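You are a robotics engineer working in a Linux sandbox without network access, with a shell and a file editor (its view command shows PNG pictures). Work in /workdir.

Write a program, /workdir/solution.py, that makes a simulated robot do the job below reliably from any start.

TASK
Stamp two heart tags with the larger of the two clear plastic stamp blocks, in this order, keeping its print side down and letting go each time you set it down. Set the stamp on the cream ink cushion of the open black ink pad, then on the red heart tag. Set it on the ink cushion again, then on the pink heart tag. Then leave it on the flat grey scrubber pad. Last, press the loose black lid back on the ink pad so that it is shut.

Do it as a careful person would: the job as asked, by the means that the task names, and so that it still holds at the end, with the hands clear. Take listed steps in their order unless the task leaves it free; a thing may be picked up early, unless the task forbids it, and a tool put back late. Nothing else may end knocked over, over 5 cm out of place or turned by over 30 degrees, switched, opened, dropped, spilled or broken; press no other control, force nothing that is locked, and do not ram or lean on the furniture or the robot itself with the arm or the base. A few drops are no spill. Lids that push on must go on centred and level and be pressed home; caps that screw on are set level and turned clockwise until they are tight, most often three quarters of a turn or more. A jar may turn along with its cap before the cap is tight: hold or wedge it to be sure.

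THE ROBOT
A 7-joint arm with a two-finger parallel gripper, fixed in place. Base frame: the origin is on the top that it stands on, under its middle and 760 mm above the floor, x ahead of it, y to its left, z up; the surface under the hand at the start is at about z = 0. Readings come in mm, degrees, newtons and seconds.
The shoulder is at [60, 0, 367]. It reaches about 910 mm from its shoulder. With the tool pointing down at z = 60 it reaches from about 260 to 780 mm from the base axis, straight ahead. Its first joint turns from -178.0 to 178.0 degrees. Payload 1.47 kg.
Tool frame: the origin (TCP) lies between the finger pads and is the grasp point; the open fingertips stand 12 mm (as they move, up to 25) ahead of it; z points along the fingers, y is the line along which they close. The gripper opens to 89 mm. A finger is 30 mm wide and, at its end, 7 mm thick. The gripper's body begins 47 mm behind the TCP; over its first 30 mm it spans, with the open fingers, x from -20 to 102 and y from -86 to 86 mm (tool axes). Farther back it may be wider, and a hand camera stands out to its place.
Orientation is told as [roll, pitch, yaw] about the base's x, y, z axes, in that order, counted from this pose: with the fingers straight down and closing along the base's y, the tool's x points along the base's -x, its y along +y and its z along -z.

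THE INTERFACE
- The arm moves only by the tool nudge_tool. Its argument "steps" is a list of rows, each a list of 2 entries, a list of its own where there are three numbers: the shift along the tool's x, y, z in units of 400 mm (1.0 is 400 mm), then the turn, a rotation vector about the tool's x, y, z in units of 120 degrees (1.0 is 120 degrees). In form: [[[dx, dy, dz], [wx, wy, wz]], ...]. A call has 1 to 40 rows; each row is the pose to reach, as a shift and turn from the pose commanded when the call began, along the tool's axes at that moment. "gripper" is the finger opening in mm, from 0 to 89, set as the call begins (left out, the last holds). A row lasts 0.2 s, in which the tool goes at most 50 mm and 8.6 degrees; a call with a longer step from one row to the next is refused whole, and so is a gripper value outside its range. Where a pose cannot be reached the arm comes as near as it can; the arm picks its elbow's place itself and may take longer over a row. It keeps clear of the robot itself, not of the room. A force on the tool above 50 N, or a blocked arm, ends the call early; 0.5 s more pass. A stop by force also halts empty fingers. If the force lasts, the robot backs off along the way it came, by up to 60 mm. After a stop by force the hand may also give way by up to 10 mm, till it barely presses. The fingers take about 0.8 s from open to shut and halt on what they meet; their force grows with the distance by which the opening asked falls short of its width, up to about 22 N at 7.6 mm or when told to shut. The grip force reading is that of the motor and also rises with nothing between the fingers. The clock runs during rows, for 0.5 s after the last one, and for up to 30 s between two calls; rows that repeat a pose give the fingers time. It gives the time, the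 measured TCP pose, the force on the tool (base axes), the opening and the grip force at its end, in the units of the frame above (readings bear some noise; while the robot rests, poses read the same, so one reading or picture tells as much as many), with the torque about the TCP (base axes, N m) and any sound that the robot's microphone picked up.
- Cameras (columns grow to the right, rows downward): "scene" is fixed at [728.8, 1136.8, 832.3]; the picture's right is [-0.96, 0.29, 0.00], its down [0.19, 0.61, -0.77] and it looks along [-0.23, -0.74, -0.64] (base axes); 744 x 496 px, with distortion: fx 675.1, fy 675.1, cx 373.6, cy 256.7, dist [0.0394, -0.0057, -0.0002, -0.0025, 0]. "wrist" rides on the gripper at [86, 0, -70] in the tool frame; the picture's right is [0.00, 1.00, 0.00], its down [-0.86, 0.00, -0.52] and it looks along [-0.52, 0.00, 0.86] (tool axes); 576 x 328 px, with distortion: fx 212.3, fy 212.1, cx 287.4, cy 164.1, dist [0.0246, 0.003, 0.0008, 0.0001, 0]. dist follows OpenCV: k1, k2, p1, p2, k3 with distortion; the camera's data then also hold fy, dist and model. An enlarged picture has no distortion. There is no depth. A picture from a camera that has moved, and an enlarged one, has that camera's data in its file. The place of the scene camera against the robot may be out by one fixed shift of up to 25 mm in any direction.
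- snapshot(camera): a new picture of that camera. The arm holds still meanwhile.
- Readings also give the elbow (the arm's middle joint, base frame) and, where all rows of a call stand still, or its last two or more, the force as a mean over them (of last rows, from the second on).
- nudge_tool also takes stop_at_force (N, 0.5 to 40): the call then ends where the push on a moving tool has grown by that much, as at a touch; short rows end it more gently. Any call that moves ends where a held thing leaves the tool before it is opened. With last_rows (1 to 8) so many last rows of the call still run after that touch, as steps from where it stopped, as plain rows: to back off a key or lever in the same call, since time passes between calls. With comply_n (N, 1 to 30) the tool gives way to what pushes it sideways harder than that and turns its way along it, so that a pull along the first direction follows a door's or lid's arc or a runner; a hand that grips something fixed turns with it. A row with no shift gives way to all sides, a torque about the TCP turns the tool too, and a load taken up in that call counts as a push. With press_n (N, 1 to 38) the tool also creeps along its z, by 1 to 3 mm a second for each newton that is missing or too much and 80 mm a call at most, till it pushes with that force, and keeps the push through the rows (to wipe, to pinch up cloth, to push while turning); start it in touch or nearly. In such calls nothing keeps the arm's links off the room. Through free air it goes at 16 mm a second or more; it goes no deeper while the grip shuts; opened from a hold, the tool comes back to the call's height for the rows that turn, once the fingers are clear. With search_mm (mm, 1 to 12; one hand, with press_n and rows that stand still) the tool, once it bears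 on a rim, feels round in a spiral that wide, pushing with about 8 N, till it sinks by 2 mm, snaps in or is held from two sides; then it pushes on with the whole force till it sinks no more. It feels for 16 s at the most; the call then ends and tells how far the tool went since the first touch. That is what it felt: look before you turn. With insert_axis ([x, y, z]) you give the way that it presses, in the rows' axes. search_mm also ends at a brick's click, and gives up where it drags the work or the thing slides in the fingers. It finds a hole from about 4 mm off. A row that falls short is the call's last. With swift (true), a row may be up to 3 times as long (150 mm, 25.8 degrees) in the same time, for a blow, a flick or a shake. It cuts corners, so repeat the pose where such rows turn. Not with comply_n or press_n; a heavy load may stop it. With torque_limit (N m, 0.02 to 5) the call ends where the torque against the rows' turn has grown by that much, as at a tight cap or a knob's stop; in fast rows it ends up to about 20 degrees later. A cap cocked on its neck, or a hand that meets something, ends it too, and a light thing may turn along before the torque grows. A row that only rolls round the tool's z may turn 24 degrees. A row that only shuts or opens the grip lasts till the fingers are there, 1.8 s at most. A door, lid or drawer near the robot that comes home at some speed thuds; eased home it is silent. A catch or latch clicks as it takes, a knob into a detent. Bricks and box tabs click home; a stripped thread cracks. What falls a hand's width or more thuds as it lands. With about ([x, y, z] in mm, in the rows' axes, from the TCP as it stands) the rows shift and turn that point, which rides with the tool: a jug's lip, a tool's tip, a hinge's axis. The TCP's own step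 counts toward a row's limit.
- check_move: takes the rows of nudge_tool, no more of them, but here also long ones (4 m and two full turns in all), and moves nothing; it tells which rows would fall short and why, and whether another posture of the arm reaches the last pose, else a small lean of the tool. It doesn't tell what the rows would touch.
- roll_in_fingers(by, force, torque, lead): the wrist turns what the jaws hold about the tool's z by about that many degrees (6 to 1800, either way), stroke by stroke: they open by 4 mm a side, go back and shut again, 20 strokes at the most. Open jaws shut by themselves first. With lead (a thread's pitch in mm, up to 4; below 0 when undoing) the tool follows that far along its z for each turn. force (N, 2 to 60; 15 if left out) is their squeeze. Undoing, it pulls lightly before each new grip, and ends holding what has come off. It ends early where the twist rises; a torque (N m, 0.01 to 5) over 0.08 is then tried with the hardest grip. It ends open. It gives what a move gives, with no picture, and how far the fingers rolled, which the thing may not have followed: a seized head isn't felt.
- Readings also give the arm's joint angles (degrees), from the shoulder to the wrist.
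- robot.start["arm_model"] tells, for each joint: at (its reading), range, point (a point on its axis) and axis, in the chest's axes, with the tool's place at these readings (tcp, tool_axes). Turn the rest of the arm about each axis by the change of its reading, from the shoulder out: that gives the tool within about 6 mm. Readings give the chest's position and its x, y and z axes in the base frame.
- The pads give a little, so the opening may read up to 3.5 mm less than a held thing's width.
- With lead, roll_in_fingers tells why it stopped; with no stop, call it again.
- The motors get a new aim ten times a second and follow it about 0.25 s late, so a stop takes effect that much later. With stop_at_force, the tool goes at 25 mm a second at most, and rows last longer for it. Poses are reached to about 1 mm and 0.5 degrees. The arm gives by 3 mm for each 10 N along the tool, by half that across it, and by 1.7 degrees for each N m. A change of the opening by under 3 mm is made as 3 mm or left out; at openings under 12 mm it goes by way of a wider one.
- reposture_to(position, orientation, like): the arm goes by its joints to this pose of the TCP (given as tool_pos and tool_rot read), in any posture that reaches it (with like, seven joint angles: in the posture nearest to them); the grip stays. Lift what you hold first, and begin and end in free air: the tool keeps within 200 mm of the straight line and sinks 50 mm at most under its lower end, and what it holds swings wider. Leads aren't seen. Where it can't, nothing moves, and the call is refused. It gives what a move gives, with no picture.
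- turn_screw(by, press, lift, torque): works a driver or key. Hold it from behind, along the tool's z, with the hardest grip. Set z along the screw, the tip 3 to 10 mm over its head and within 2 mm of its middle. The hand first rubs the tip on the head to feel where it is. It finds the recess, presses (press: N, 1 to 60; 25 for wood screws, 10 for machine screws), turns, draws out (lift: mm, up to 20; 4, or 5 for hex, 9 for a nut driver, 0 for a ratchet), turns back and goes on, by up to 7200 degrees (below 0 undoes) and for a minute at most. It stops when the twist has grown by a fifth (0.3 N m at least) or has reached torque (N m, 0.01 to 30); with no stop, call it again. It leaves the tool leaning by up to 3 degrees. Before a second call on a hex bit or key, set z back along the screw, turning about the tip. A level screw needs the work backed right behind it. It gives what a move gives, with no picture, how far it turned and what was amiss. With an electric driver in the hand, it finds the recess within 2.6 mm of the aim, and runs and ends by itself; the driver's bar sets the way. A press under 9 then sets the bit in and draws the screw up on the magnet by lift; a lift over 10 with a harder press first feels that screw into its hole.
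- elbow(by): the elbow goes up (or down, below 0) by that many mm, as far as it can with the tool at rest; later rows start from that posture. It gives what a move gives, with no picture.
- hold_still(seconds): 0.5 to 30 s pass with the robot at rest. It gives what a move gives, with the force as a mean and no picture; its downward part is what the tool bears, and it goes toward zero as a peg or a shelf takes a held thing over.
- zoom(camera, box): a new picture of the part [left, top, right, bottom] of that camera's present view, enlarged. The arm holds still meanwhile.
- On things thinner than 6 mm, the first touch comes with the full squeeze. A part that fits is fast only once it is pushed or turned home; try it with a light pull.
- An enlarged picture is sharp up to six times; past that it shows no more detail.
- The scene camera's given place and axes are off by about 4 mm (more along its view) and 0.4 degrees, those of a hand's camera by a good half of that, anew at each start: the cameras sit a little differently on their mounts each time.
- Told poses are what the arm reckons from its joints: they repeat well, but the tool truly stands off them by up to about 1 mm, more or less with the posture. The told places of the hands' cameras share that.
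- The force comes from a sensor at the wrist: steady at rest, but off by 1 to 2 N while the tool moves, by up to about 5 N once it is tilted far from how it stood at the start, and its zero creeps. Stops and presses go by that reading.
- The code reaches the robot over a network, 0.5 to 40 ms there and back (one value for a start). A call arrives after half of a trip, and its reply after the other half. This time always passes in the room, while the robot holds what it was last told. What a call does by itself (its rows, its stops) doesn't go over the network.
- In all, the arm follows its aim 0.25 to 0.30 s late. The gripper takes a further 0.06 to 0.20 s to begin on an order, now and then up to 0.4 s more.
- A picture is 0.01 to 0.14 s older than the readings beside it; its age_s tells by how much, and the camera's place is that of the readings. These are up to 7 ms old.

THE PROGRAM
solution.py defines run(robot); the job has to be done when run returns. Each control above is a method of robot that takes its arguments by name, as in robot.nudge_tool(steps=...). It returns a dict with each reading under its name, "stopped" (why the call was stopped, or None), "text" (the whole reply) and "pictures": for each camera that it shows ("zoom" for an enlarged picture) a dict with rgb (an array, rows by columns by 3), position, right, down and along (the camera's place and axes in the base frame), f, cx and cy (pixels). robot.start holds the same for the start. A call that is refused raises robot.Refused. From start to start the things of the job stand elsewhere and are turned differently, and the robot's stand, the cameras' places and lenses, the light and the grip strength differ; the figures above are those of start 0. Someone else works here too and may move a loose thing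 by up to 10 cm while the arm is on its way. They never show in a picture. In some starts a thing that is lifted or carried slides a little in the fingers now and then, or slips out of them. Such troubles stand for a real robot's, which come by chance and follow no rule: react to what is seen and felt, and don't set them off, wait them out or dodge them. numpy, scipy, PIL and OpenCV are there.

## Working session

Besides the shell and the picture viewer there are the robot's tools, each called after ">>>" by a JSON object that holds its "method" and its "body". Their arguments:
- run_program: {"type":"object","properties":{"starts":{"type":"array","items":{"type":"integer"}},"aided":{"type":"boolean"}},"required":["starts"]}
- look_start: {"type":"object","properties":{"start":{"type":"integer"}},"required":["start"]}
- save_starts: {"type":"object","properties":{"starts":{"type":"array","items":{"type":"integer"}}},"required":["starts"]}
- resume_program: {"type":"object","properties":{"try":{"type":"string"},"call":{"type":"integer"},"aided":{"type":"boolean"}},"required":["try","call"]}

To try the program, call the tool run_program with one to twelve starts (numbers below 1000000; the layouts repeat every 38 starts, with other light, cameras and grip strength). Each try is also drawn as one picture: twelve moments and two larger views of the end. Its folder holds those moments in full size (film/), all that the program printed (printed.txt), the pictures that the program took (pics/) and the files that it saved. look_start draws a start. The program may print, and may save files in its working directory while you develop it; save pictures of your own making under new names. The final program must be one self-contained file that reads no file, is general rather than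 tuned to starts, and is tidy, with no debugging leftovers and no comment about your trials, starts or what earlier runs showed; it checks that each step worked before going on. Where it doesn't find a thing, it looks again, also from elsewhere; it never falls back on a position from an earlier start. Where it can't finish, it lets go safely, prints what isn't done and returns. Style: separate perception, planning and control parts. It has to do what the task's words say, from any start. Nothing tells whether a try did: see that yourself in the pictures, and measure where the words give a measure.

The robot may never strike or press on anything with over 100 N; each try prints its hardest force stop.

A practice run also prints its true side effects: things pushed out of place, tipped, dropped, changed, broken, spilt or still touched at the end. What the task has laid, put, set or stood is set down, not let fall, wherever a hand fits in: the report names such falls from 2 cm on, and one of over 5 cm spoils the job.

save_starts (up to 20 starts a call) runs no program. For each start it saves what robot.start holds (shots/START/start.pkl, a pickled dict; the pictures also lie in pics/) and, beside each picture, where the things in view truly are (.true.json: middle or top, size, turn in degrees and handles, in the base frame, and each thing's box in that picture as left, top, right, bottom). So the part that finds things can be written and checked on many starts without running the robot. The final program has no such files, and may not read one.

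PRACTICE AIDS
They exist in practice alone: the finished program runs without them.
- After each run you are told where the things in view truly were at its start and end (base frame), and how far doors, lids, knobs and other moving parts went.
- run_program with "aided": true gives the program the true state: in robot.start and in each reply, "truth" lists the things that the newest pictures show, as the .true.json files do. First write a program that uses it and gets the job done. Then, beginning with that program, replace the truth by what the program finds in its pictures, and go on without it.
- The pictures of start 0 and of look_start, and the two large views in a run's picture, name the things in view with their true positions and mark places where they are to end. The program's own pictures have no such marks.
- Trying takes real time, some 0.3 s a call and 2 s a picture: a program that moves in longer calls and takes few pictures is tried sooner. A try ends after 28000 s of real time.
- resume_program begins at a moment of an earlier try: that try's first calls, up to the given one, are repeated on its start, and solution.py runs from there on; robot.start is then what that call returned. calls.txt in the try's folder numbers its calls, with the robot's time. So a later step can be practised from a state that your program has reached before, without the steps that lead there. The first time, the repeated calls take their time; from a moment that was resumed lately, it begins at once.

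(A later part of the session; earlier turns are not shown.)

```bash
cd /workdir; ls; wc -l src/*.py; cat src/10_head.py src/20_perc.py
```

```text
build.sh
dev
pics
runs
shots
solution.py
src
start0
  224 src/10_head.py
  421 src/20_perc.py
  225 src/30_plan.py
  115 src/40_control.py
  305 src/50_job.py
 1290 total
"""Stamp two heart tags with the large clear stamp, park it on the scrubber and shut the ink pad.

Lengths are in mm, angles in degrees and forces in N, in the robot's base frame unless noted.
A tool pose is [x, y, z, yaw, lean, roll]: yaw is the heading of the hand camera's side of the
tool, lean tips the fingers towards that side and roll tips them to the left of it.
"""
from contextlib import suppress
from copy import copy
from dataclasses import dataclass, replace
from functools import cached_property
from itertools import product

import cv2
import numpy as np
from scipy import ndimage, optimize, signal, sparse
from scipy.sparse.csgraph import dijkstra
from scipy.spatial.transform import Rotation

# ======================================================================================
# The robot and the things
# ======================================================================================

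X, Y, Z, YAW, LEAN, ROLL = range(6)
TOOL_AT_ZERO = np.diag([-1.0, 1.0, -1.0])       # tool axes where tool_rot reads zero
SHOULDER = np.array([60.0, 0.0, 367.0])
WRIST_BEHIND_TCP, WRIST_OFF_AXIS = 247.0, 76.0
WRIST_FOLDED, WRIST_STRETCHED = 137.0, 649.0    # its least and greatest distance from the shoulder
PLATE_CENTRE, PLATE_SIZE, PLATE_TOP = (0.0, 45.0), (270.0, 360.0), 118.0
CAMERA_IN_TOOL = np.array([86.0, 0.0, -70.0])
WIDE_OPEN, FINGER_HALF_WIDTH = 89.0, 15.0

MAT_TOP = 3.0
LOW_CLUTTER, TALL_CLUTTER = 20.0, 62.0          # heights taken for whatever else lies about
LID_SIZE, LID_HEIGHT = (94.0, 65.0), 11.0
CUSHION_SIZE, CUSHION_TOP = (76.6, 51.5), 14.0
PAD_RIM, PAD_SHUT = 10.3, 5.8                   # the lid's lower edge on the rim and pressed home
FELT_SIZE, SCRUBBER_SIZE, SCRUBBER_TOP = (128.0, 88.0), (140.0, 100.0), 14.0
STAMP_RIMS = ((4.0, 30.7), (12.0, 31.3))        # height and mean radius of the block's two rims


def wrap(angle, period=360.0):
    return (angle + period / 2) % period - period / 2


def heading(angle):
    return np.array([np.cos(np.radians(angle)), np.sin(np.radians(angle))])


def turned(points, angle):
    """Flat points turned counter-clockwise about the origin."""
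    c, s = heading(angle)
    return np.asarray(points) @ np.array([[c, s], [-s, c]])


def azimuth(point):
    return np.degrees(np.arctan2(point[Y] - SHOULDER[Y], point[X] - SHOULDER[X]))


def radius(point):
    return np.hypot(point[X] - SHOULDER[X], point[Y] - SHOULDER[Y])


def at_height(points, z):
    points = np.asarray(points, float)
    return np.concatenate([points, np.full(points.shape[:-1] + (1,), z)], axis=-1)


def tipping(tilt):
    """The turn by a level rotation vector [x, y], as a matrix."""
    return Rotation.from_rotvec([*tilt, 0.0], degrees=True).as_matrix()


def make_pose(xy, z, yaw, lean, roll=0.0):
    """A pose whose yaw lies within half a turn of straight outward, as the wrist's range does."""
    return np.array([xy[X], xy[Y], z, azimuth(xy) + wrap(yaw - azimuth(xy)), lean, roll], float)


def swivel(pose):
    return pose[YAW] - azimuth(pose)


def shifted(pose, ahead=0.0, up=0.0, left=0.0):
    """The pose moved level towards its camera side, up and to the left."""
    return pose + np.array([*turned((ahead, left), pose[YAW]), up, 0.0, 0.0, 0.0])


def tool_axes(pose):
    turn = Rotation.from_euler("ZYX", [pose[YAW], -pose[LEAN], pose[ROLL]], degrees=True)
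    return turn.as_matrix() * [1, -1, -1]


def pose_from(position, axes):
    yaw, pitch, roll = Rotation.from_matrix(axes * [1, -1, -1]).as_euler("ZYX", degrees=True)
    return make_pose(position, position[Z], yaw, -pitch, roll)


def tip_reach(opening):
    """How far the fingertips stand ahead of the TCP at an opening."""
    return float(np.interp(opening, [0, 20, 40, 62, 70, 80, 89],
                           [24.2, 25.1, 24.0, 20.5, 18.6, 15.6, 12.2]))


def tip_drop(opening, lean):
    """How far the fingertips' lowest corner hangs under the TCP."""
    c, s = heading(lean)
    return tip_reach(opening) * c + FINGER_HALF_WIDTH * abs(s)


def box_corners(xs, ys, zs):
    return np.array(list(product(xs, ys, zs)), float)


def rounded_rectangle(size, corner, inset=0.0):
    """Outline of a rectangle with round corners, drawn in by inset."""
    core = np.array(size) / 2 - corner
    return np.array([core * signs + (corner - inset) * heading(90 * quarter + angle)
                     for quarter, signs in enumerate([(1, 1), (-1, 1), (-1, -1), (1, -1)])
                     for angle in np.linspace(0, 90, 5)])


def rounded_block(size, corner, bottom, top, fillet):
    """Points whose convex hull is a block with round corners and a round top edge."""
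    rings = [at_height(rounded_rectangle(size, corner), bottom)]
    for c, s in map(heading, (0, 30, 60, 90)):
        rings.append(at_height(rounded_rectangle(size, corner, fillet * (1 - c)), top - fillet * (1 - s)))
    return np.vstack(rings)


def heart_outline():
    half = np.array([(0, -18.7), (5, -15), (10, -10.5), (14.5, -5.2), (18, 0.5), (19.4, 5.5),
                     (18.5, 11), (15, 14.8), (10.5, 16), (7, 15.8), (4.5, 19.2), (0, 20.7)])
    return np.vstack([half, half[-2:0:-1] * [-1, 1]])


def scallop(mean_radius, depth=1.35, count=192):
    """Points and normal directions (radians) of the stamp block's eight-lobed rim."""
    phi = np.linspace(0, 2 * np.pi, count, endpoint=False)
    r = mean_radius + depth * np.cos(8 * phi)
    normal = phi + np.arctan2(8 * depth * np.sin(8 * phi), r)
    return np.column_stack([r * np.cos(phi), r * np.sin(phi)]), normal


@dataclass(frozen=True, eq=False)
class Grip:
    """How the fingers take a thing."""
    width: float            # opening that holds it
    turn: float             # the tool's yaw against the thing's
    leans: tuple            # leans at which the pads still have a good hold
    belly: float = 0.0      # height of the underside over the foot


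@dataclass(frozen=True, eq=False)
class Kind:
    """What a thing looks like from above."""
    name: str
    face: np.ndarray        # outline of what it is told by
    footprint: np.ndarray   # outline of the whole thing
    height: float
    period: float           # the turn after which it looks the same
    sure: float             # least score of a true match in an enlarged picture
    rests_at: float = 0.0   # usual height of its foot
    colour: str = ""
    surround: str = ""      # colour round the face; "" for anything but its own
    body: np.ndarray = None  # convex shape whose outline can be measured finely
    grip: Grip = None

    @property
    def extent(self):
        return float(np.linalg.norm(self.footprint, axis=1).max())


PAD_OUTLINE = rounded_rectangle(LID_SIZE, 4.4)
STAMP_OUTLINE = scallop(31.3, count=48)[0]

STAMP = Kind("large clear stamp", STAMP_OUTLINE, STAMP_OUTLINE, 13.0, 45, 0.55, MAT_TOP,
             grip=Grip(60.0, 22.5, (0, 4, 8, 12, 15, 18, -5, -10), 3.0))
LID = Kind("ink pad lid", PAD_OUTLINE, PAD_OUTLINE, LID_HEIGHT, 180, 0.6, colour="black",
           body=rounded_block(LID_SIZE, 4.4, 0.0, LID_HEIGHT, 2.4),
           grip=Grip(65.0, 0.0, (0, 4, 8, 12, 16, 20, 24, 28, -5, -10, -15)))
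CUSHION = Kind("ink cushion", rounded_rectangle(CUSHION_SIZE, 1.4), PAD_OUTLINE, CUSHION_TOP, 180, 0.45,
               colour="cream", surround="dark",
               body=rounded_block(CUSHION_SIZE, 1.4, CUSHION_TOP - 2.5, CUSHION_TOP, 0.3))
SCRUBBER = Kind("scrubber pad", rounded_rectangle(FELT_SIZE, 3), rounded_rectangle(SCRUBBER_SIZE, 6),
                SCRUBBER_TOP, 180, 0.7, colour="grey", surround="light")
RED_TAG = Kind("red heart tag", heart_outline(), heart_outline(), 0.3, 360, 0.65, MAT_TOP, "red")
PINK_TAG = Kind("pink heart tag", heart_outline(), heart_outline(), 0.3, 360, 0.6, MAT_TOP, "pink")
KINDS = (STAMP, LID, CUSHION, SCRUBBER, RED_TAG, PINK_TAG)


@dataclass(frozen=True, eq=False)
class Sighting:
    """Where a thing was seen."""
    kind: Kind
    xy: np.ndarray
    foot: float
    yaw: float
    score: float = 0.0
    tilt: tuple = (0.0, 0.0)    # level rotation vector by which it leans

    @property
    def base(self):
        return at_height(self.xy, self.foot)

    @property
    def leaning(self):
        return np.hypot(*self.tilt) > 4

    @property
    def top(self):
        return self.foot + self.kind.height

    def distance(self, other):
        return float(np.linalg.norm(self.xy - other.xy))

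    def outline(self, margin=0.0):
        points = self.kind.footprint
        points = points * (1 + margin / np.linalg.norm(points, axis=1, keepdims=True))
        return turned(points, self.yaw) + self.xy

    def solid(self, margin=0.0):
        """Points whose convex hull holds the thing."""
        return np.vstack([at_height(self.outline(margin), z) for z in (self.foot, self.top)])


# ======================================================================================
# Perception
# ======================================================================================

def ramp(values, zero, one):
    return np.clip((values - zero) / (one - zero), 0, 1)


def band(values, low, high, soft):
    return ramp(values, low - soft, low) * ramp(values, high + soft, high)


def ground_grid(centre, half, step):
    """Flat points of a square grid, rows along y and columns along x."""
    ticks = np.arange(-np.ceil(half / step), np.ceil(half / step) + 1) * step
    return np.stack(np.meshgrid(centre[X] + ticks, centre[Y] + ticks), axis=-1)


def fill_hull(image, pixels, value):
    corners = np.round(np.clip(pixels, -5000, 5000)).astype(np.int32)
    return cv2.fillConvexPoly(image, cv2.convexHull(corners), value)


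def white_balance(picture):
    """Channel gains that make the bright, nearly neutral table top grey."""
    pixels = cv2.blur(picture["rgb"], (5, 5)).reshape(-1, 3) + 1.0
    pale = pixels[(pixels.min(1) > 0.75 * pixels.max(1)) & (pixels.max(1) < 250)]
    table = np.median(pale[pale[:, 1] >= np.median(pale[:, 1])], axis=0)
    return table[1] / table


def finger_hulls(opening):
    """For each finger, points (tool frame) whose hull covers it and its links."""
    inner, tip = opening / 2, tip_reach(opening)
    finger = np.vstack([box_corners((-17, 17), (inner - 2, inner + 9), (tip + 2,)),
                        box_corners((-17, 17), (inner - 4, inner + 14), (tip - 30,)),
                        box_corners((-12, 12), (inner - 4, 68), (-42,))])
    return [finger, finger * [1, -1, 1]]


class View:
    """A picture, its camera and the pixels that the hand does not hide."""

    def __init__(self, picture, shift=(0, 0, 0), gains=(1, 1, 1), hidden_by=()):
        self.origin = np.asarray(picture["position"], float) + shift
        self.axes = np.array([picture["right"], picture["down"], picture["along"]], float)
        self.focal = np.array([picture["f"], picture.get("fy", picture["f"])], float)
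        self.centre = np.array([picture["cx"], picture["cy"]], float)
        self.dist = picture.get("dist", np.zeros(5))
        self.rgb = picture["rgb"].astype(np.float32) * np.float32(gains)
        self.seen = np.ones(self.rgb.shape[:2], np.float32)
        self.seen[:3] = 0
        for part in hidden_by:
            fill_hull(self.seen, self.project(part), 0)

    def project(self, points):
        local = (points - self.origin) @ self.axes.T
        flat = local[..., :2] / np.maximum(local[..., 2:], 1.0)
        x, y = np.moveaxis(np.clip(flat, -4, 4), -1, 0)
        k1, k2, p1, p2, k3 = self.dist
        rr = x * x + y * y
        gain = 1 + rr * (k1 + rr * (k2 + rr * k3))
        return np.stack([x * gain + 2 * p1 * x * y + p2 * (rr + 2 * x * x),
                         y * gain + 2 * p2 * x * y + p1 * (rr + 2 * y * y)],
                        axis=-1) * self.focal + self.centre

    def tipped(self, pivot, tilt):
        """The same view in a frame in which what leans by tilt about the pivot lies level."""
        view = copy(self)
        view.origin, view.axes = pivot + (self.origin - pivot) @ tipping(tilt), self.axes @ tipping(tilt)
        return view

    def grounded(self, thing):
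        """A sighting moved along the line of sight until the thing rests at its usual height."""
        camera, foot = self.origin, thing.kind.rests_at
        stretch = (camera[Z] - foot - thing.kind.height) / (camera[Z] - thing.top)
        return replace(thing, xy=camera[:2] + stretch * (thing.xy - camera[:2]), foot=foot)

    def pixel_size(self, point):
        return float((point - self.origin) @ self.axes[2] / self.focal[0])

    def flatten(self, image, grid, z):
        """The image as it would lie on a level plane, and where that plane is seen."""
        pixels = self.project(at_height(grid, z)).astype(np.float32)
        flat = cv2.remap(image, pixels, None, cv2.INTER_LINEAR, borderMode=cv2.BORDER_REPLICATE)
        return flat, (cv2.remap(self.seen, pixels, None, cv2.INTER_LINEAR) > 0.99).astype(np.float32)

    @cached_property
    def colours(self):
        """How well each pixel fits each colour name, from 0 to 1."""
        red, green, blue = np.moveaxis(cv2.GaussianBlur(self.rgb, (0, 0), 0.8) + 4, -1, 0)
        warm, cool = np.log(red / green), np.log(blue / green)
        mat = band(warm, -0.7, -0.24, 0.08) * band(cool, 0.04, 0.28, 0.06)
        white = np.percentile(green / (1 - 0.3 * mat), 85)
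        level = green / white
        return {
            "mat": mat * ramp(level, 0.2, 0.3),
            "table": band(warm, -0.04, 0.04, 0.04) * band(cool, -0.05, 0.05, 0.04) * ramp(level, 0.5, 0.6),
            "red": ramp(warm, 0.6, 0.75) * band(cool, 0.15, 0.7, 0.1),
            "pink": band(warm, 0.28, 0.55, 0.12) * band(cool, 0.03, 0.22, 0.06) * ramp(level, 0.25, 0.35),
            "cream": band(warm, -0.06, 0.06, 0.06) * band(cool, -0.3, -0.09, 0.05) * ramp(level, 0.5, 0.65),
            "grey": band(level, 0.25, 0.56, 0.1) * band(cool, -0.15, 0.2, 0.1) * band(warm, -0.2, 0.4, 0.1),
            "black": ramp(level, 0.42, 0.3) * ramp(np.abs(blue - red) / white, 0.13, 0.08)
            * ramp(np.abs(green - red) / white, 0.13, 0.08),
            "dark": ramp(level, 0.65, 0.45),
            "light": ramp(level, 0.45, 0.58),
        }


def correlate(image, template):
    return signal.fftconvolve(image, template[::-1, ::-1], mode="same")


def colour_scores(view, kind, grid, step, foot, yaws):
    """For each yaw, how well the kind's colour fills its face and the surround borders it."""
    border = 5.0
    reach = int((kind.extent + border) / step) + 2
    inner, seen = view.flatten(view.colours[kind.colour], grid, foot + kind.height)
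    outer = view.flatten(view.colours[kind.surround], grid, foot + kind.height)[0] if kind.surround else 1 - inner
    scores = np.ones((len(yaws),) + seen.shape, np.float32)
    for score, yaw in zip(scores, yaws):
        face = np.zeros((2 * reach + 1, 2 * reach + 1), np.uint8)
< truncated lines 362-376 >
...gy = ndimage.gaussian_filter((np.abs(slope) ** 2).sum(axis=2), 0.75)
    field = ndimage.gaussian_filter((slope ** 2).sum(axis=2), 0.75)
    noise = np.percentile(energy[seen > 0], 20) if seen.any() else 1.0
    return field / (energy + 2 * noise + 1e-6) * ndimage.minimum_filter(seen, 5)


def rim_scores(view, kind, grid, step, foot, yaws):
    """For each yaw, how well the picture's edges run along the stamp's two lobed rims."""
    reach = int(kind.extent / step) + 2
    scores = np.zeros((len(yaws),) + grid.shape[:2], np.float32)
    for z, size in STAMP_RIMS:
        field = edge_directions(view, grid, step, foot + z)
        points, normals = scallop(size)
        for score, yaw in zip(scores, yaws):
            columns, rows = np.round(turned(points, yaw) / step + reach).astype(int).T
            template = np.zeros((2 * reach + 1, 2 * reach + 1), np.complex64)
            template[rows, columns] = np.exp(-2j * (normals + np.radians(yaw))) / len(points)
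            score += correlate(field, template).real / len(STAMP_RIMS)
    return scores


def match(view, kind, centre, search, foot, step, yaws, count=1):
    """The best separate places of a kind within search of centre."""
    grid = ground_grid(centre, search + kind.extent + 8, step)
    scores = (colour_scores if kind.colour else rim_scores)(view, kind, grid, step, foot, yaws)
    best = scores.max(axis=0) * (np.linalg.norm(grid - centre, axis=-1) <= search)
    found = []
    for _ in range(count):
        row, column = np.unravel_index(np.argmax(best), best.shape)
        found.append(Sighting(kind, grid[row, column], foot, float(yaws[scores[:, row, column].argmax()]),
                              float(best[row, column])))
        best[np.linalg.norm(grid - grid[row, column], axis=-1) < kind.extent] = 0
    return found


def all_turns(kind):
    return np.linspace(0, kind.period, 18 if kind.colour else 6, endpoint=False)


def likely_places(view, kind, centre, search):
    """Places in a plain picture that deserve a closer look, each with the radius to search there.

    The clear stamp hardly shows in a plain picture, so all ground in view is offered, nearest first.
    """
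    if kind.colour:
        found = match(view, kind, centre, search, kind.rests_at, 3.0, all_turns(kind), count=3)
        return [(place.xy, 20.0) for place in found if place.score > 0.55 * kind.sure]
    tiles = ground_grid(centre, search, 70.0)
    in_view = view.flatten(view.seen, tiles, kind.rests_at)[1] > 0
    tiles = tiles[in_view & (np.linalg.norm(tiles - centre, axis=-1) <= search + 20)]
    return [(xy, 50.0) for xy in sorted(tiles, key=lambda xy: np.linalg.norm(xy - centre))]


def measure(view, kind, centre, search, foot):
    """The best match of a kind in an enlarged picture."""
    turns = all_turns(kind)
    rough = match(view, kind, centre, search, foot, 1.5 if kind.colour else 0.6, turns)[0]
    found = match(view, kind, rough.xy, 3, foot, 0.6, rough.yaw + np.linspace(-0.6, 0.6, 9) * turns[1])[0]
    if kind.body is None or found.score < kind.sure:
        return found
    fitted = fit_outline(view, found)
    plausible = fitted.score > 0.6 and abs(fitted.foot - foot) < 25
    return replace(fitted, score=found.score) if plausible else replace(found, score=0.0)


def match_tipped(view, guess, search, step, yaws):
    """The best match in the slanted plane of a guess's foot."""
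    found = match(view.tipped(guess.base, guess.tilt), guess.kind, guess.xy, search, guess.foot, step, yaws)[0]
    base = guess.base + tipping(guess.tilt) @ (found.base - guess.base)
    return replace(found, xy=base[:2], foot=base[Z], tilt=guess.tilt)


def refine_tilt(view, guess):
    """The best match near a guess, with height and tilt free."""
    def trial(values):
        return match_tipped(view, replace(guess, foot=values[0], tilt=tuple(values[1:])), 9.0, 0.6,
                            guess.yaw + np.array([-4.0, 0.0, 4.0]))

    start = np.array([guess.foot, *guess.tilt])
    options = {"initial_simplex": start + 5 * np.eye(4, 3) - 1.25, "maxfev": 50}
    return trial(optimize.minimize(lambda values: -trial(values).score, start, method="Nelder-Mead",
                                   options=options).x)


def measure_leaning(view, kind, centre, search):
    """The best match of a thing that may lie on something or lean on its edge."""
    lies = [(foot, (0.0, 0.0)) for foot in (kind.rests_at, CUSHION_TOP)]
    lies += [(9.0, tuple(angle * heading(way))) for angle in (10, 20) for way in range(0, 360, 45)]
    rough = [match_tipped(view, Sighting(kind, centre, foot, 0.0, 0.0, tilt), search, 1.5 if kind.colour else 0.8,
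                          np.linspace(0, kind.period, 24 if kind.colour else 6, endpoint=False))
             for foot, tilt in lies]
    rough = sorted((seen for seen in rough if seen.score > 0.6 * kind.sure), key=lambda seen: -seen.score)
    fine = [refine_tilt(view, seen) for seen in rough[:2]] if kind.body is None else [
        fit_outline(view, seen, upright=False) for seen in rough[:6]]
    fine = [seen for seen in fine if -5 < seen.foot < 30 and np.hypot(*seen.tilt) < 35]
    return max(fine, key=lambda seen: seen.score, default=Sighting(kind, centre, 0.0, 0.0))


def posed(body, x, y, z, yaw, *tilt):
    return np.column_stack([turned(body[:, :2], yaw), body[:, Z]]) @ tipping(tilt).T + [x, y, z]


def silhouette(view, body, params, count=300):
    """Body points along its outline in the picture, and the outward normals there.

    Only the top few millimetres count: a wall seen at a grazing angle mirrors the table.
    """
    pixels = view.project(posed(body, *params))
    hull = cv2.convexHull(pixels.astype(np.float32), returnPoints=False).ravel()
    sides = pixels[np.roll(hull, -1)] - pixels[hull]
    lengths = np.linalg.norm(sides, axis=1)
    ends = np.cumsum(lengths)
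    along = (np.arange(count) + 0.5) / count * ends[-1]
    side = np.searchsorted(ends, along)
    back = ((ends[side] - along) / lengths[side])[:, None]
    points = back * body[hull[side]] + (1 - back) * body[np.roll(hull, -1)[side]]
    normals = sides[side, ::-1] * [1, -1] / lengths[side, None]
    on_top = points[:, Z] > body[:, Z].max() - 3.3
    return points[on_top], normals[on_top]


def nearest_edges(view, pixels, normals, reach, sign):
    """Offsets along the normals to the strongest step in brightness; which tracks are in view,
    and which of them hold a clear step."""
    grey = view.rgb.mean(axis=2)
    offsets = np.arange(-reach - 2, reach + 2.01, 0.5)
    tracks = (pixels[:, None] + offsets[:, None] * normals[:, None]).astype(np.float32)
    profiles = cv2.remap(cv2.GaussianBlur(grey, (0, 0), 0.8), tracks, None, cv2.INTER_CUBIC)
    slopes = sign * ndimage.gaussian_filter1d(profiles, 1.5, axis=1, order=1)
    peaks = slopes[:, 1:-1].argmax(axis=1) + 1
    before, top, after = (slopes[np.arange(len(peaks)), peaks + k] for k in (-1, 0, 1))
    found = offsets[peaks] + 0.25 * (before - after) / np.minimum(before - 2 * top + after, -1e-6)
    seen = cv2.remap(view.seen, tracks, None, cv2.INTER_LINEAR).min(axis=1) > 0.99
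    return found, seen, seen & (top > 0.02 * np.percentile(grey, 90)) & (top >= np.maximum(before, after))


def fit_outline(view, guess, upright=True):
    """Fit the place, the yaw and, unless it is upright, the tilt of a body to its edges in the picture.

    A slight pull keeps the guessed height where the edges in view say nothing about it.
    The result is scored by the share of the visible outline that lies on an edge.
    """
    body, sign = guess.kind.body, -1 if guess.kind.surround == "dark" else 1
    params, free, share = np.array([*guess.base, guess.yaw, *guess.tilt]), slice(4 if upright else 6), 0.0
    for reach in (10.0 if upright else 6.0, 4.0, 2.0, 1.0):
        scale = view.pixel_size(params[:3])
        points, normals = silhouette(view, body, params)
        pixels = view.project(posed(points, *params))
        offsets, seen, sharp = nearest_edges(view, pixels, normals, np.ceil(reach / scale), sign)
        if sharp.sum() < 30:
            return replace(guess, score=0.0)
        edges = pixels + offsets[:, None] * normals

        def misfit(values):
            trial = params.copy()
            trial[free] = values
            off_edge = ((view.project(posed(points, *trial)) - edges) * normals).sum(axis=1)[sharp] * scale
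            return np.append(off_edge, np.full(len(off_edge), 0.02 * (trial[Z] - guess.foot)))

        fit = optimize.least_squares(misfit, params[free], loss="cauchy", f_scale=reach / 5)
        params[free] = fit.x
        share = np.count_nonzero(np.abs(fit.fun[:sharp.sum()]) < max(0.5, scale)) / seen.sum()
    return Sighting(guess.kind, params[:2], params[Z], params[YAW], share, tuple(params[4:]))


def camera_shift(axes, sightings, foot):
    """The hand camera's offset (tool frame) that makes one thing, seen with several tool axes,
    stand at one place and at the given foot height; and the worst disagreement left."""
    system = np.vstack([np.hstack([-turn, np.eye(3)[:, :2]]) for turn in axes])
    places = np.concatenate([[*seen.xy, seen.foot - foot] for seen in sightings])
    solution = np.linalg.lstsq(system, places, rcond=None)[0]
    return solution[:3], float(np.abs(system @ solution - places).max())


MAP_STEP = 5.0
MAP = ground_grid((450.0, 150.0), 500.0, MAP_STEP)


def map_cells(points):
    """Columns and rows of the map, as real numbers."""
    return (np.asarray(points)[..., :2] - MAP[0, 0]) / MAP_STEP


def largest_patch(mask):
    labels = ndimage.label(ndimage.binary_opening(mask, iterations=2))[0]
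    return labels == 1 + np.argmax(np.bincount(labels.ravel(), minlength=2)[1:])


def carve(views, masks, z):
    """Map cells through which, at height z, some view sees one of its masked pixels."""
    shown = [np.multiply(*view.flatten(mask, MAP, z)) for view, mask in zip(views, masks)]
    return np.max(shown, axis=0) > 0.5


def map_clutter(views, things):
    """Heights of what lies about apart from the given things, and which map cells are table.

    Space is free where a view sees bare mat or table through it.
    """
    mat_outline = MAP[largest_patch(carve(views, [view.colours["mat"] for view in views], MAT_TOP))]
    mat_outline = cv2.convexHull(mat_outline.astype(np.float32))[:, 0]
    along_edges = np.linspace(mat_outline, np.roll(mat_outline, 1, axis=0), 30, axis=1).reshape(-1, 2)
    bare = []
    for view in views:
        table = view.colours["table"].copy()
        cv2.fillPoly(table, [view.project(at_height(along_edges, MAT_TOP)).astype(np.int32)], 0)
        ground = cv2.morphologyEx(np.maximum(table, view.colours["mat"]), cv2.MORPH_CLOSE, np.ones((3, 3)))
        for thing in things:
            fill_hull(ground, view.project(thing.solid(margin=8.0)), 1)
        bare.append(ground)
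    free_low, free_high = carve(views, bare, MAT_TOP), carve(views, bare, LOW_CLUTTER)
    surface = MAP[largest_patch(ndimage.binary_closing(free_low, iterations=2))]
    on_table = fill_hull(np.zeros(MAP.shape[:2], np.uint8), map_cells(surface), 1) > 0
    inside = ndimage.binary_erosion(on_table, iterations=3)
    heights = np.full(MAP.shape[:2], MAT_TOP, np.float32)
    heights[ndimage.binary_opening(~free_low & inside, np.ones((2, 2)))] = LOW_CLUTTER
    tall = ndimage.binary_opening(~free_high & inside, np.ones((4, 4)))
    heights[ndimage.binary_dilation(tall, iterations=2)] = TALL_CLUTTER
    return heights, on_table


class Eyes:
    """The hand camera."""

    def __init__(self, robot, arm):
        self.robot, self.arm = robot, arm
        self.shift = np.zeros(3)
        picture = robot.snapshot(camera="wrist")["pictures"]["wrist"]
        self.gains = white_balance(picture)
        self.lens, self.lens_place = View(picture), (arm.position, arm.axes)

    def view(self, picture, masked):
        hand = [part @ self.arm.axes.T + self.arm.position for part in finger_hulls(self.arm.opening)]
        return View(picture, self.arm.axes @ self.shift, self.gains,
                    hand + [thing.solid(margin=3.0) for thing in masked])

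    def plain(self, masked=()):
        return self.view(self.robot.snapshot(camera="wrist")["pictures"]["wrist"], masked)

    def enlarged(self, point, half, masked=()):
        """An enlarged view of everything within half of a point, as far as the camera sees it."""
        position, axes = self.lens_place
        ring = at_height([point[:2] + half * heading(angle) for angle in range(0, 360, 30)], point[Z])
        pixels = self.lens.project(((ring - self.arm.position) @ self.arm.axes - self.shift) @ axes.T + position)
        frame = np.array(self.lens.seen.shape[::-1], float)
        low, high = np.clip(pixels.min(axis=0), 0, frame), np.clip(pixels.max(axis=0), 0, frame)
        size = frame * np.clip(((high - low) / frame).max(), 1 / 6, 0.95)
        corner = np.clip((low + high - size) / 2, 0, frame - size)
        reply = self.robot.zoom(camera="wrist", box=[int(edge) for edge in (*corner, *(corner + size))])
        return self.view(reply["pictures"]["zoom"], masked)

    def inspect(self, kind, xy, search, feet, masked=()):
        """The kind's sighting near a place, at the best of several foot heights, or None."""
        view = self.enlarged(at_height(xy, feet[0] + kind.height), kind.extent + search, masked)
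        found = max((measure(view, kind, xy, search, foot) for foot in feet), key=lambda seen: seen.score)
        return found if found.score >= kind.sure else None

    def scan(self, view, kind, centre, search, masked=()):
        """The kind's sighting anywhere within search of centre in the present plain view, or None."""
        feet = (MAT_TOP, CUSHION_TOP) if kind is STAMP else (kind.rests_at,)
        for xy, spread in likely_places(view, kind, centre, search):
            found = self.inspect(kind, xy, spread, feet, masked)
            if found:
                return found
        return None

    def find(self, last, masked=()):
        """A thing where it was last seen or else near there, or None."""
        return (self.inspect(last.kind, last.xy, 30.0, (last.foot,), masked)
                or self.scan(self.plain(masked), last.kind, last.xy, 125.0, masked))

    def find_leaning(self, last):
        """A thing near where it was last seen, however it lies, or None."""
        view = self.enlarged(at_height(last.xy, CUSHION_TOP), last.kind.extent + 45)
        found = measure_leaning(view, last.kind, last.xy, 45.0)
        return found if found.score >= last.kind.sure else None

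    def held(self, expected):
        """The lid in the fingers, or None if it does not show clearly."""
        view = self.enlarged(at_height(expected.xy, expected.top), expected.kind.extent + 14)
        fits = (fit_outline(view, replace(expected, xy=expected.xy + slid * heading(expected.yaw)), upright=False)
                for slid in (0.0, 7.0, -7.0))
        return next((fit for fit in fits if fit.score > 0.75), None)
```

```bash
cd /workdir; cat src/30_plan.py src/40_control.py
```

```text
# ======================================================================================
# Planning
# ======================================================================================

HOVER = 70.0            # the empty hand looks from this far over its grasp
TRAVEL_HEIGHT = 135.0   # of the TCP, for the empty hand
CARRY_HEIGHT = 30.0     # of a carried thing's foot: low, so that a slip does no harm
TIP_GAP = 2.5           # between the fingertips and what the grasped thing rests on
FINGER_ROOM = 18.0      # the fingers open this much wider than the thing
MOST_SWIVEL = 150.0


@dataclass(frozen=True, eq=False)
class Hold:
    """How a thing sits in the fingers."""
    kind: Kind
    offset: np.ndarray      # of the middle of its foot from the TCP, in tool axes
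    twist: float            # its yaw less the tool's
    lean: float             # the tool's lean at which it hangs level

    @classmethod
    def of(cls, thing, pose):
        axes = tool_axes(pose)
        up = tipping(thing.tilt)[:, Z] @ axes
        return cls(thing.kind, (thing.base - pose[:3]) @ axes, wrap(thing.yaw - pose[YAW], thing.kind.period),
                   np.degrees(np.arctan2(up[X], -up[Z])))

    def squared(self):
        """The hold once the closing jaws have centred and turned the thing."""
        return replace(self, offset=self.offset * [1, 0, 1], twist=-self.kind.grip.turn)

    def thing(self, pose):
        foot = pose[:3] + tool_axes(pose) @ self.offset
        return Sighting(self.kind, foot[:2], foot[Z], pose[YAW] + self.twist)

    def pose_for(self, xy, foot, yaw):
        """The tool pose with this yaw that brings the thing level to a place."""
        pose = make_pose(xy, foot, yaw, self.lean)
        pose[:3] -= tool_axes(pose) @ self.offset
        return pose


class Terrain:
    """The heights that the hand must keep clear of."""

    def __init__(self, clutter, on_table, things):
        self.on_table, self.things = on_table, things
        self.heights = clutter.copy()
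        for thing in sorted(things, key=lambda thing: thing.top):
            if thing.kind.height > 1:
                fill_hull(self.heights, map_cells(thing.outline()), float(thing.top))
        plate = rounded_rectangle(PLATE_SIZE, 5.0) + PLATE_CENTRE
        fill_hull(self.heights, map_cells(plate), PLATE_TOP)
        raised = self.heights > MAT_TOP
        self.raised = np.column_stack([MAP[raised], self.heights[raised]])

    def clearance(self, points):
        """The least level distance from any of the points to something that is as high."""
        near = self.raised[np.linalg.norm(self.raised[:, :2] - points[:, :2].mean(axis=0), axis=1) < 170]
        gaps = np.linalg.norm(points[:, None, :2] - near[:, :2], axis=-1)
        return float(np.min(gaps, initial=100.0, where=near[:, Z] > points[:, None, Z] - 2))

    def support(self, thing):
        """The height of the flat surface under a thing, or None if it lies over an edge."""
        under = self.heights[fill_hull(np.zeros(self.heights.shape, np.uint8), map_cells(thing.outline(-4.0)), 1) > 0]
        return float(under.max()) if np.ptp(under) < 4 else None

    def route(self, start, goal):
        """A flat path that keeps away from tall things, the job's other things and the table's edge."""
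        grid, step = MAP[::2, ::2], 2 * MAP_STEP
        to_tall = ndimage.distance_transform_edt(self.heights[::2, ::2] < CARRY_HEIGHT - 6) * step
        to_edge = ndimage.distance_transform_edt(self.on_table[::2, ::2]) * step
        cost = 1 + (np.maximum(95 - to_tall, 0) / 15) ** 2 + 5 * ramp(to_edge, 70, 10)
        cost += 50 * (radius(np.moveaxis(grid, -1, 0)) > max(radius(start), radius(goal), 630) + 20)
        for thing in self.things:
            cost += 3 * ramp(np.linalg.norm(grid - thing.xy, axis=-1) - thing.kind.extent, 45, 25)
        cells = np.arange(cost.size).reshape(cost.shape)
        links = [(cells[:, :-1], cells[:, 1:]), (cells[:-1], cells[1:]),
                 (cells[:-1, :-1], cells[1:, 1:]), (cells[:-1, 1:], cells[1:, :-1])]
        first, second = (np.concatenate([link[side].ravel() for link in links]) for side in (0, 1))
        places, cost = grid.reshape(-1, 2), cost.ravel()
        weights = (cost[first] + cost[second]) * np.linalg.norm(places[first] - places[second], axis=1)
        source, cell = (int(np.linalg.norm(places - end[:2], axis=1).argmin()) for end in (goal, start))
        graph = sparse.coo_matrix((weights, (first, second)), shape=(cost.size, cost.size))
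        onward = dijkstra(graph, directed=False, indices=source, return_predecessors=True)[1]
        path = [start[:2]]
        while cell != source:
            cell = onward[cell]
            path.append(places[cell])
        smooth = ndimage.gaussian_filter1d(np.array(path), 2.0, axis=0, mode="nearest")
        return np.vstack([start[:2], smooth[3:-2:3], goal[:2]])


def hand_points(pose, opening):
    """Points on the outside of the fingers and of the gripper's body."""
    inner, tip = opening / 2, tip_reach(opening)
    across = (-FINGER_HALF_WIDTH, 0, FINGER_HALF_WIDTH)
    half = np.vstack([box_corners(across, (inner, inner + 7), (tip,)),
                      box_corners(across, (inner + 14,), (tip - 20,)),
                      box_corners(across, (inner + 26,), (tip - 45,)),
                      box_corners((-20, 20, 60, 102), (0, 43, 86), (-47,))])
    return np.vstack([half, half * [1, -1, 1]]) @ tool_axes(pose).T + pose[:3]


def spare_reach(pose):
    """How much farther the arm could stretch or fold, whichever is less."""
    forward = tool_axes(pose)[:, Z]
    to_shoulder = SHOULDER - pose[:3] + WRIST_BEHIND_TCP * forward
    along = to_shoulder @ forward
    distance = np.hypot(along, np.linalg.norm(to_shoulder - along * forward) - WRIST_OFF_AXIS)
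    return min(WRIST_STRETCHED - distance, distance - WRIST_FOLDED)


def in_reach(pose):
    return spare_reach(pose) >= 8 and abs(swivel(pose)) <= MOST_SWIVEL


def within_reach(pose):
    """The pose, moved towards the middle of the arm's range as far as it has to be."""
    pose = pose.copy()
    while spare_reach(pose) < 8 and abs(radius(pose) - 400) > 5:
        pose[:2] += 5 * np.sign(400 - radius(pose)) * heading(azimuth(pose))
    return pose


def pose_cost(pose, opening, terrain):
    if not (in_reach(pose) and in_reach(shifted(pose, up=HOVER))):
        return np.inf
    crowding = max(25 - terrain.clearance(hand_points(pose, opening)), 0) / 5
    return crowding ** 2 + max(30 - spare_reach(pose), 0) / 8 + (swivel(pose) / 70) ** 2


def grasp_pose(thing, near_yaw, lean):
    """The grasp with the yaw nearest to near_yaw; it tips with a thing that leans."""
    grip = thing.kind.grip
    yaw = near_yaw + wrap(thing.yaw + grip.turn - near_yaw, thing.kind.period)
    height = TIP_GAP + tip_drop(grip.width, lean) + (grip.belly if thing.leaning else 0.0)
    turn = tipping(thing.tilt)
    return pose_from(thing.base + height * turn[:, Z], turn @ tool_axes(make_pose(thing.xy, 0.0, yaw, lean)))


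def viewing_pose(hold, target, yaw):
    """A low pose from which the camera sees the target: round the clear stamp, or else ahead of what is held."""
    over = hold.pose_for(target.xy, max(CARRY_HEIGHT, target.top + 16), yaw)
    shows_round = hold.kind is STAMP and target.kind.extent > STAMP.extent
    return over if shows_round else shifted(over, ahead=-50 - hold.lean)


def plan_placing(hold, target, terrain, present_swivel):
    """The cost and tool yaw of the best way to set a held thing on a target."""
    if hold.kind is LID:
        foot, yaws = target.foot + PAD_SHUT, target.yaw - hold.twist + np.array([0, 180])
    else:
        foot, yaws = target.top, azimuth(target.xy) + np.array([present_swivel, *range(-120, 121, 15)])
    options = []
    for yaw in yaws:
        pose = hold.pose_for(target.xy, foot, yaw)
        cost = (pose_cost(pose, hold.kind.grip.width + FINGER_ROOM, terrain)
                + 0.3 * pose_cost(viewing_pose(hold, target, yaw), hold.kind.grip.width, terrain)
                + abs(swivel(pose) - present_swivel) / 200)
        options.append((cost, pose[YAW]))
    return min(options)


def plan_grasp(thing, target, terrain):
    """Yaw and lean of the best grasp of a thing from which it can be set level on the target, or None."""
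    grip, best, least = thing.kind.grip, None, np.inf
    for lean in grip.leans:
        grasps = [grasp_pose(thing, yaw, lean) for yaw in thing.yaw + grip.turn + np.arange(0, 360, thing.kind.period)]
        costs = [pose_cost(pose, grip.width + FINGER_ROOM, terrain) + (pose[ROLL] / 4) ** 2 for pose in grasps]
        grasp, cost = grasps[int(np.argmin(costs))], min(costs) + (lean / 8) ** 2
        if cost < least:
            cost += plan_placing(Hold.of(thing, grasp).squared(), target, terrain, swivel(grasp))[0]
        if cost < least:
            best, least = (grasp[YAW], lean), cost
    return best


def carry_path(hold, start, goal, terrain):
    """Poses that lift a held thing and take it to goal, as low as what lies under it allows."""
    path = terrain.route(start, goal)
    low = hold.pose_for(goal, CARRY_HEIGHT, goal[YAW])[Z]
    poses = []
    for xy, turn in zip(path, np.linspace(swivel(start), swivel(goal), len(path))):
        pose = within_reach(make_pose(xy, low, azimuth(xy) + turn, hold.lean))
        while terrain.clearance(np.vstack([hand_points(pose, hold.kind.grip.width),
                                           hold.thing(pose).solid(margin=2.0)])) < 4:
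            pose[Z] += 8
        poses.append(pose)
    poses = np.array(poses)
    poses[:, Z] = ndimage.maximum_filter1d(poses[:, Z], 3)
    poses[-1, Z] = max(poses[-1, Z], goal[Z])
    return poses


def travel_path(start, goal):
    """Poses that take the empty hand to goal, in an arc round the robot and over everything."""
    distance = np.linalg.norm(goal[:2] - start[:2])
    if distance < 15 and abs(goal[YAW] - start[YAW]) < 15:
        return [goal]
    ends = np.array([[radius(p), azimuth(p), max(p[Z], TRAVEL_HEIGHT), swivel(p), p[LEAN]] for p in (start, goal)])
    arc = [within_reach(make_pose(SHOULDER[:2] + r * heading(angle), z, angle + turn, lean))
           for r, angle, z, turn, lean in np.linspace(*ends, 2 + int(distance / 40))]
    return arc + [goal]


def overhead_pose(xy, z, turn):
    """A pose over a place, with the given swivel and as little lean as the reach allows."""
    poses = [make_pose(xy, z, azimuth(xy) + turn, lean) for lean in (0, 8, -8, 16, -16, 24)]
    return next(filter(in_reach, poses), within_reach(poses[0]))


def survey_poses(second_look):
    """Poses from which the hand camera looks down on the whole work area."""
    places = [(520, 5), (640, 25), (560, 50), (380, 45)]
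    if second_look:
        places += [(400, 80), (600, 70), (620, -20), (380, -20), (400, 20), (620, 38)]
    poses = []
    for distance, angle in places:
        pose = make_pose(SHOULDER[:2] + distance * heading(angle), 420.0, angle, 25.0)
        pose[:3] -= tool_axes(pose) @ CAMERA_IN_TOOL
        poses.append(pose)
    return poses


# ======================================================================================
# Control
# ======================================================================================

class Mishap(Exception):
    """A step went wrong in a way that allows another attempt."""


class Arm:
    """Moves the tool through poses and keeps the latest readings."""

    SHIFT_UNIT, TURN_UNIT = 400.0, 120.0
    ROW_TURN, ROWS_PER_CALL = 6.5, 36
    SHUT_ON_THING = 50.0

    def __init__(self, robot):
        self.robot, self.reading = robot, robot.start
        self.snaps = 0
        self.trail = [self.pose]

    @property
    def position(self):
        return np.array(self.reading["tool_pos"], float)

    @property
    def axes(self):
        return Rotation.from_euler("xyz", self.reading["tool_rot"], degrees=True).as_matrix() @ TOOL_AT_ZERO

    @property
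    def pose(self):
        return pose_from(self.position, self.axes)

    @property
    def opening(self):
        return float(self.reading["grip_width"])

    def holds(self, kind):
        return -4 < self.opening - kind.grip.width < 7

    def call(self, control, **arguments):
        """Use one of the robot's controls; keep its readings and count the snaps that were heard."""
        try:
            self.reading = control(**arguments)
        except self.robot.Refused as refusal:
            raise Mishap(f"a move was refused: {refusal}") from refusal
        self.snaps += "snap" in str(self.reading.get("heard", ""))

    def unfold(self, pose):
        """Go to a pose by the joints, into the plain elbow-up posture."""
        angles = Rotation.from_matrix(tool_axes(pose) @ TOOL_AT_ZERO).as_euler("xyz", degrees=True)
        self.call(self.robot.reposture_to, position=pose[:3].tolist(), orientation=angles.tolist(),
                  like=[azimuth(pose), 15, 0, 120, 0, 45, -swivel(pose)])

    def send(self, poses, **options):
        """One call with a row for each pose; tells whether it ran to its end."""
        position, axes, self.trail = self.position, self.axes, [self.pose, *poses]
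        rows = [[((pose[:3] - position) @ axes / self.SHIFT_UNIT).tolist(),
                 (Rotation.from_matrix(axes.T @ tool_axes(pose)).as_rotvec(degrees=True) / self.TURN_UNIT).tolist()]
                for pose in poses]
        self.call(self.robot.nudge_tool, steps=rows, **options)
        return not self.reading["stopped"]

    def earlier(self, rows):
        """The pose that the last call passed so many rows before the present one."""
        here = int(np.linalg.norm(np.array(self.trail)[:, :3] - self.position, axis=1).argmin())
        return self.trail[max(here - rows, 0)]

    def rows(self, start, waypoints, step):
        poses = [start]
        for goal in waypoints:
            gap = goal - poses[-1]
            count = max(np.linalg.norm(gap[:3]) / step, np.linalg.norm(gap[3:]) / self.ROW_TURN)
            poses += list(np.linspace(poses[-1], goal, 2 + int(count))[1:])
        return poses[1:]

    def follow(self, waypoints, step=45.0):
        """Move through free air."""
        poses = self.rows(self.pose, waypoints, step)
        for first in range(0, len(poses), self.ROWS_PER_CALL):
            part = poses[first:first + self.ROWS_PER_CALL]
            if not self.send(part + part[-1:] * 2):
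                raise Mishap(f"the move was stopped: {self.reading['stopped']}")
            miss = self.pose - part[-1]
            if np.linalg.norm(miss[:3]) > 12 or np.linalg.norm(wrap(miss[3:])) > 4:
                raise Mishap("the arm fell short of a pose")

    def settle(self, pose, tolerance=0.4):
        """Come to a pose as closely as the arm can."""
        for _ in range(3):
            self.follow([pose], step=25.0)
            miss = self.pose - pose
            if np.linalg.norm(miss[:2]) < tolerance and np.linalg.norm(miss[3:]) < 0.4:
                break

    def rise(self, by):
        self.follow([shifted(self.pose, up=by)], step=25.0)

    def lower(self, z, force, slow_from=None):
        """Go straight down to z, slowly from slow_from on; tells whether something was met first."""
        start = self.pose
        slow_from = z if slow_from is None else min(slow_from, start[Z])
        bend, end = (shifted(start, up=height - start[Z]) for height in (slow_from, z))
        poses = self.rows(start, [bend], 20.0) + self.rows(bend, [end], max(1.5, (slow_from - z) / 25))
        if not self.send(poses + [end], stop_at_force=force):
            return True
        held_up = self.position[Z] - z
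        if held_up > 2:
            self.send([shifted(self.pose, up=held_up)] * 2)
        return held_up > 2

    def set_fingers(self, opening):
        if abs(self.opening - opening) > 3:
            self.call(self.robot.nudge_tool, steps=[[[0, 0, 0], [0, 0, 0]]] * 5, gripper=opening)
```

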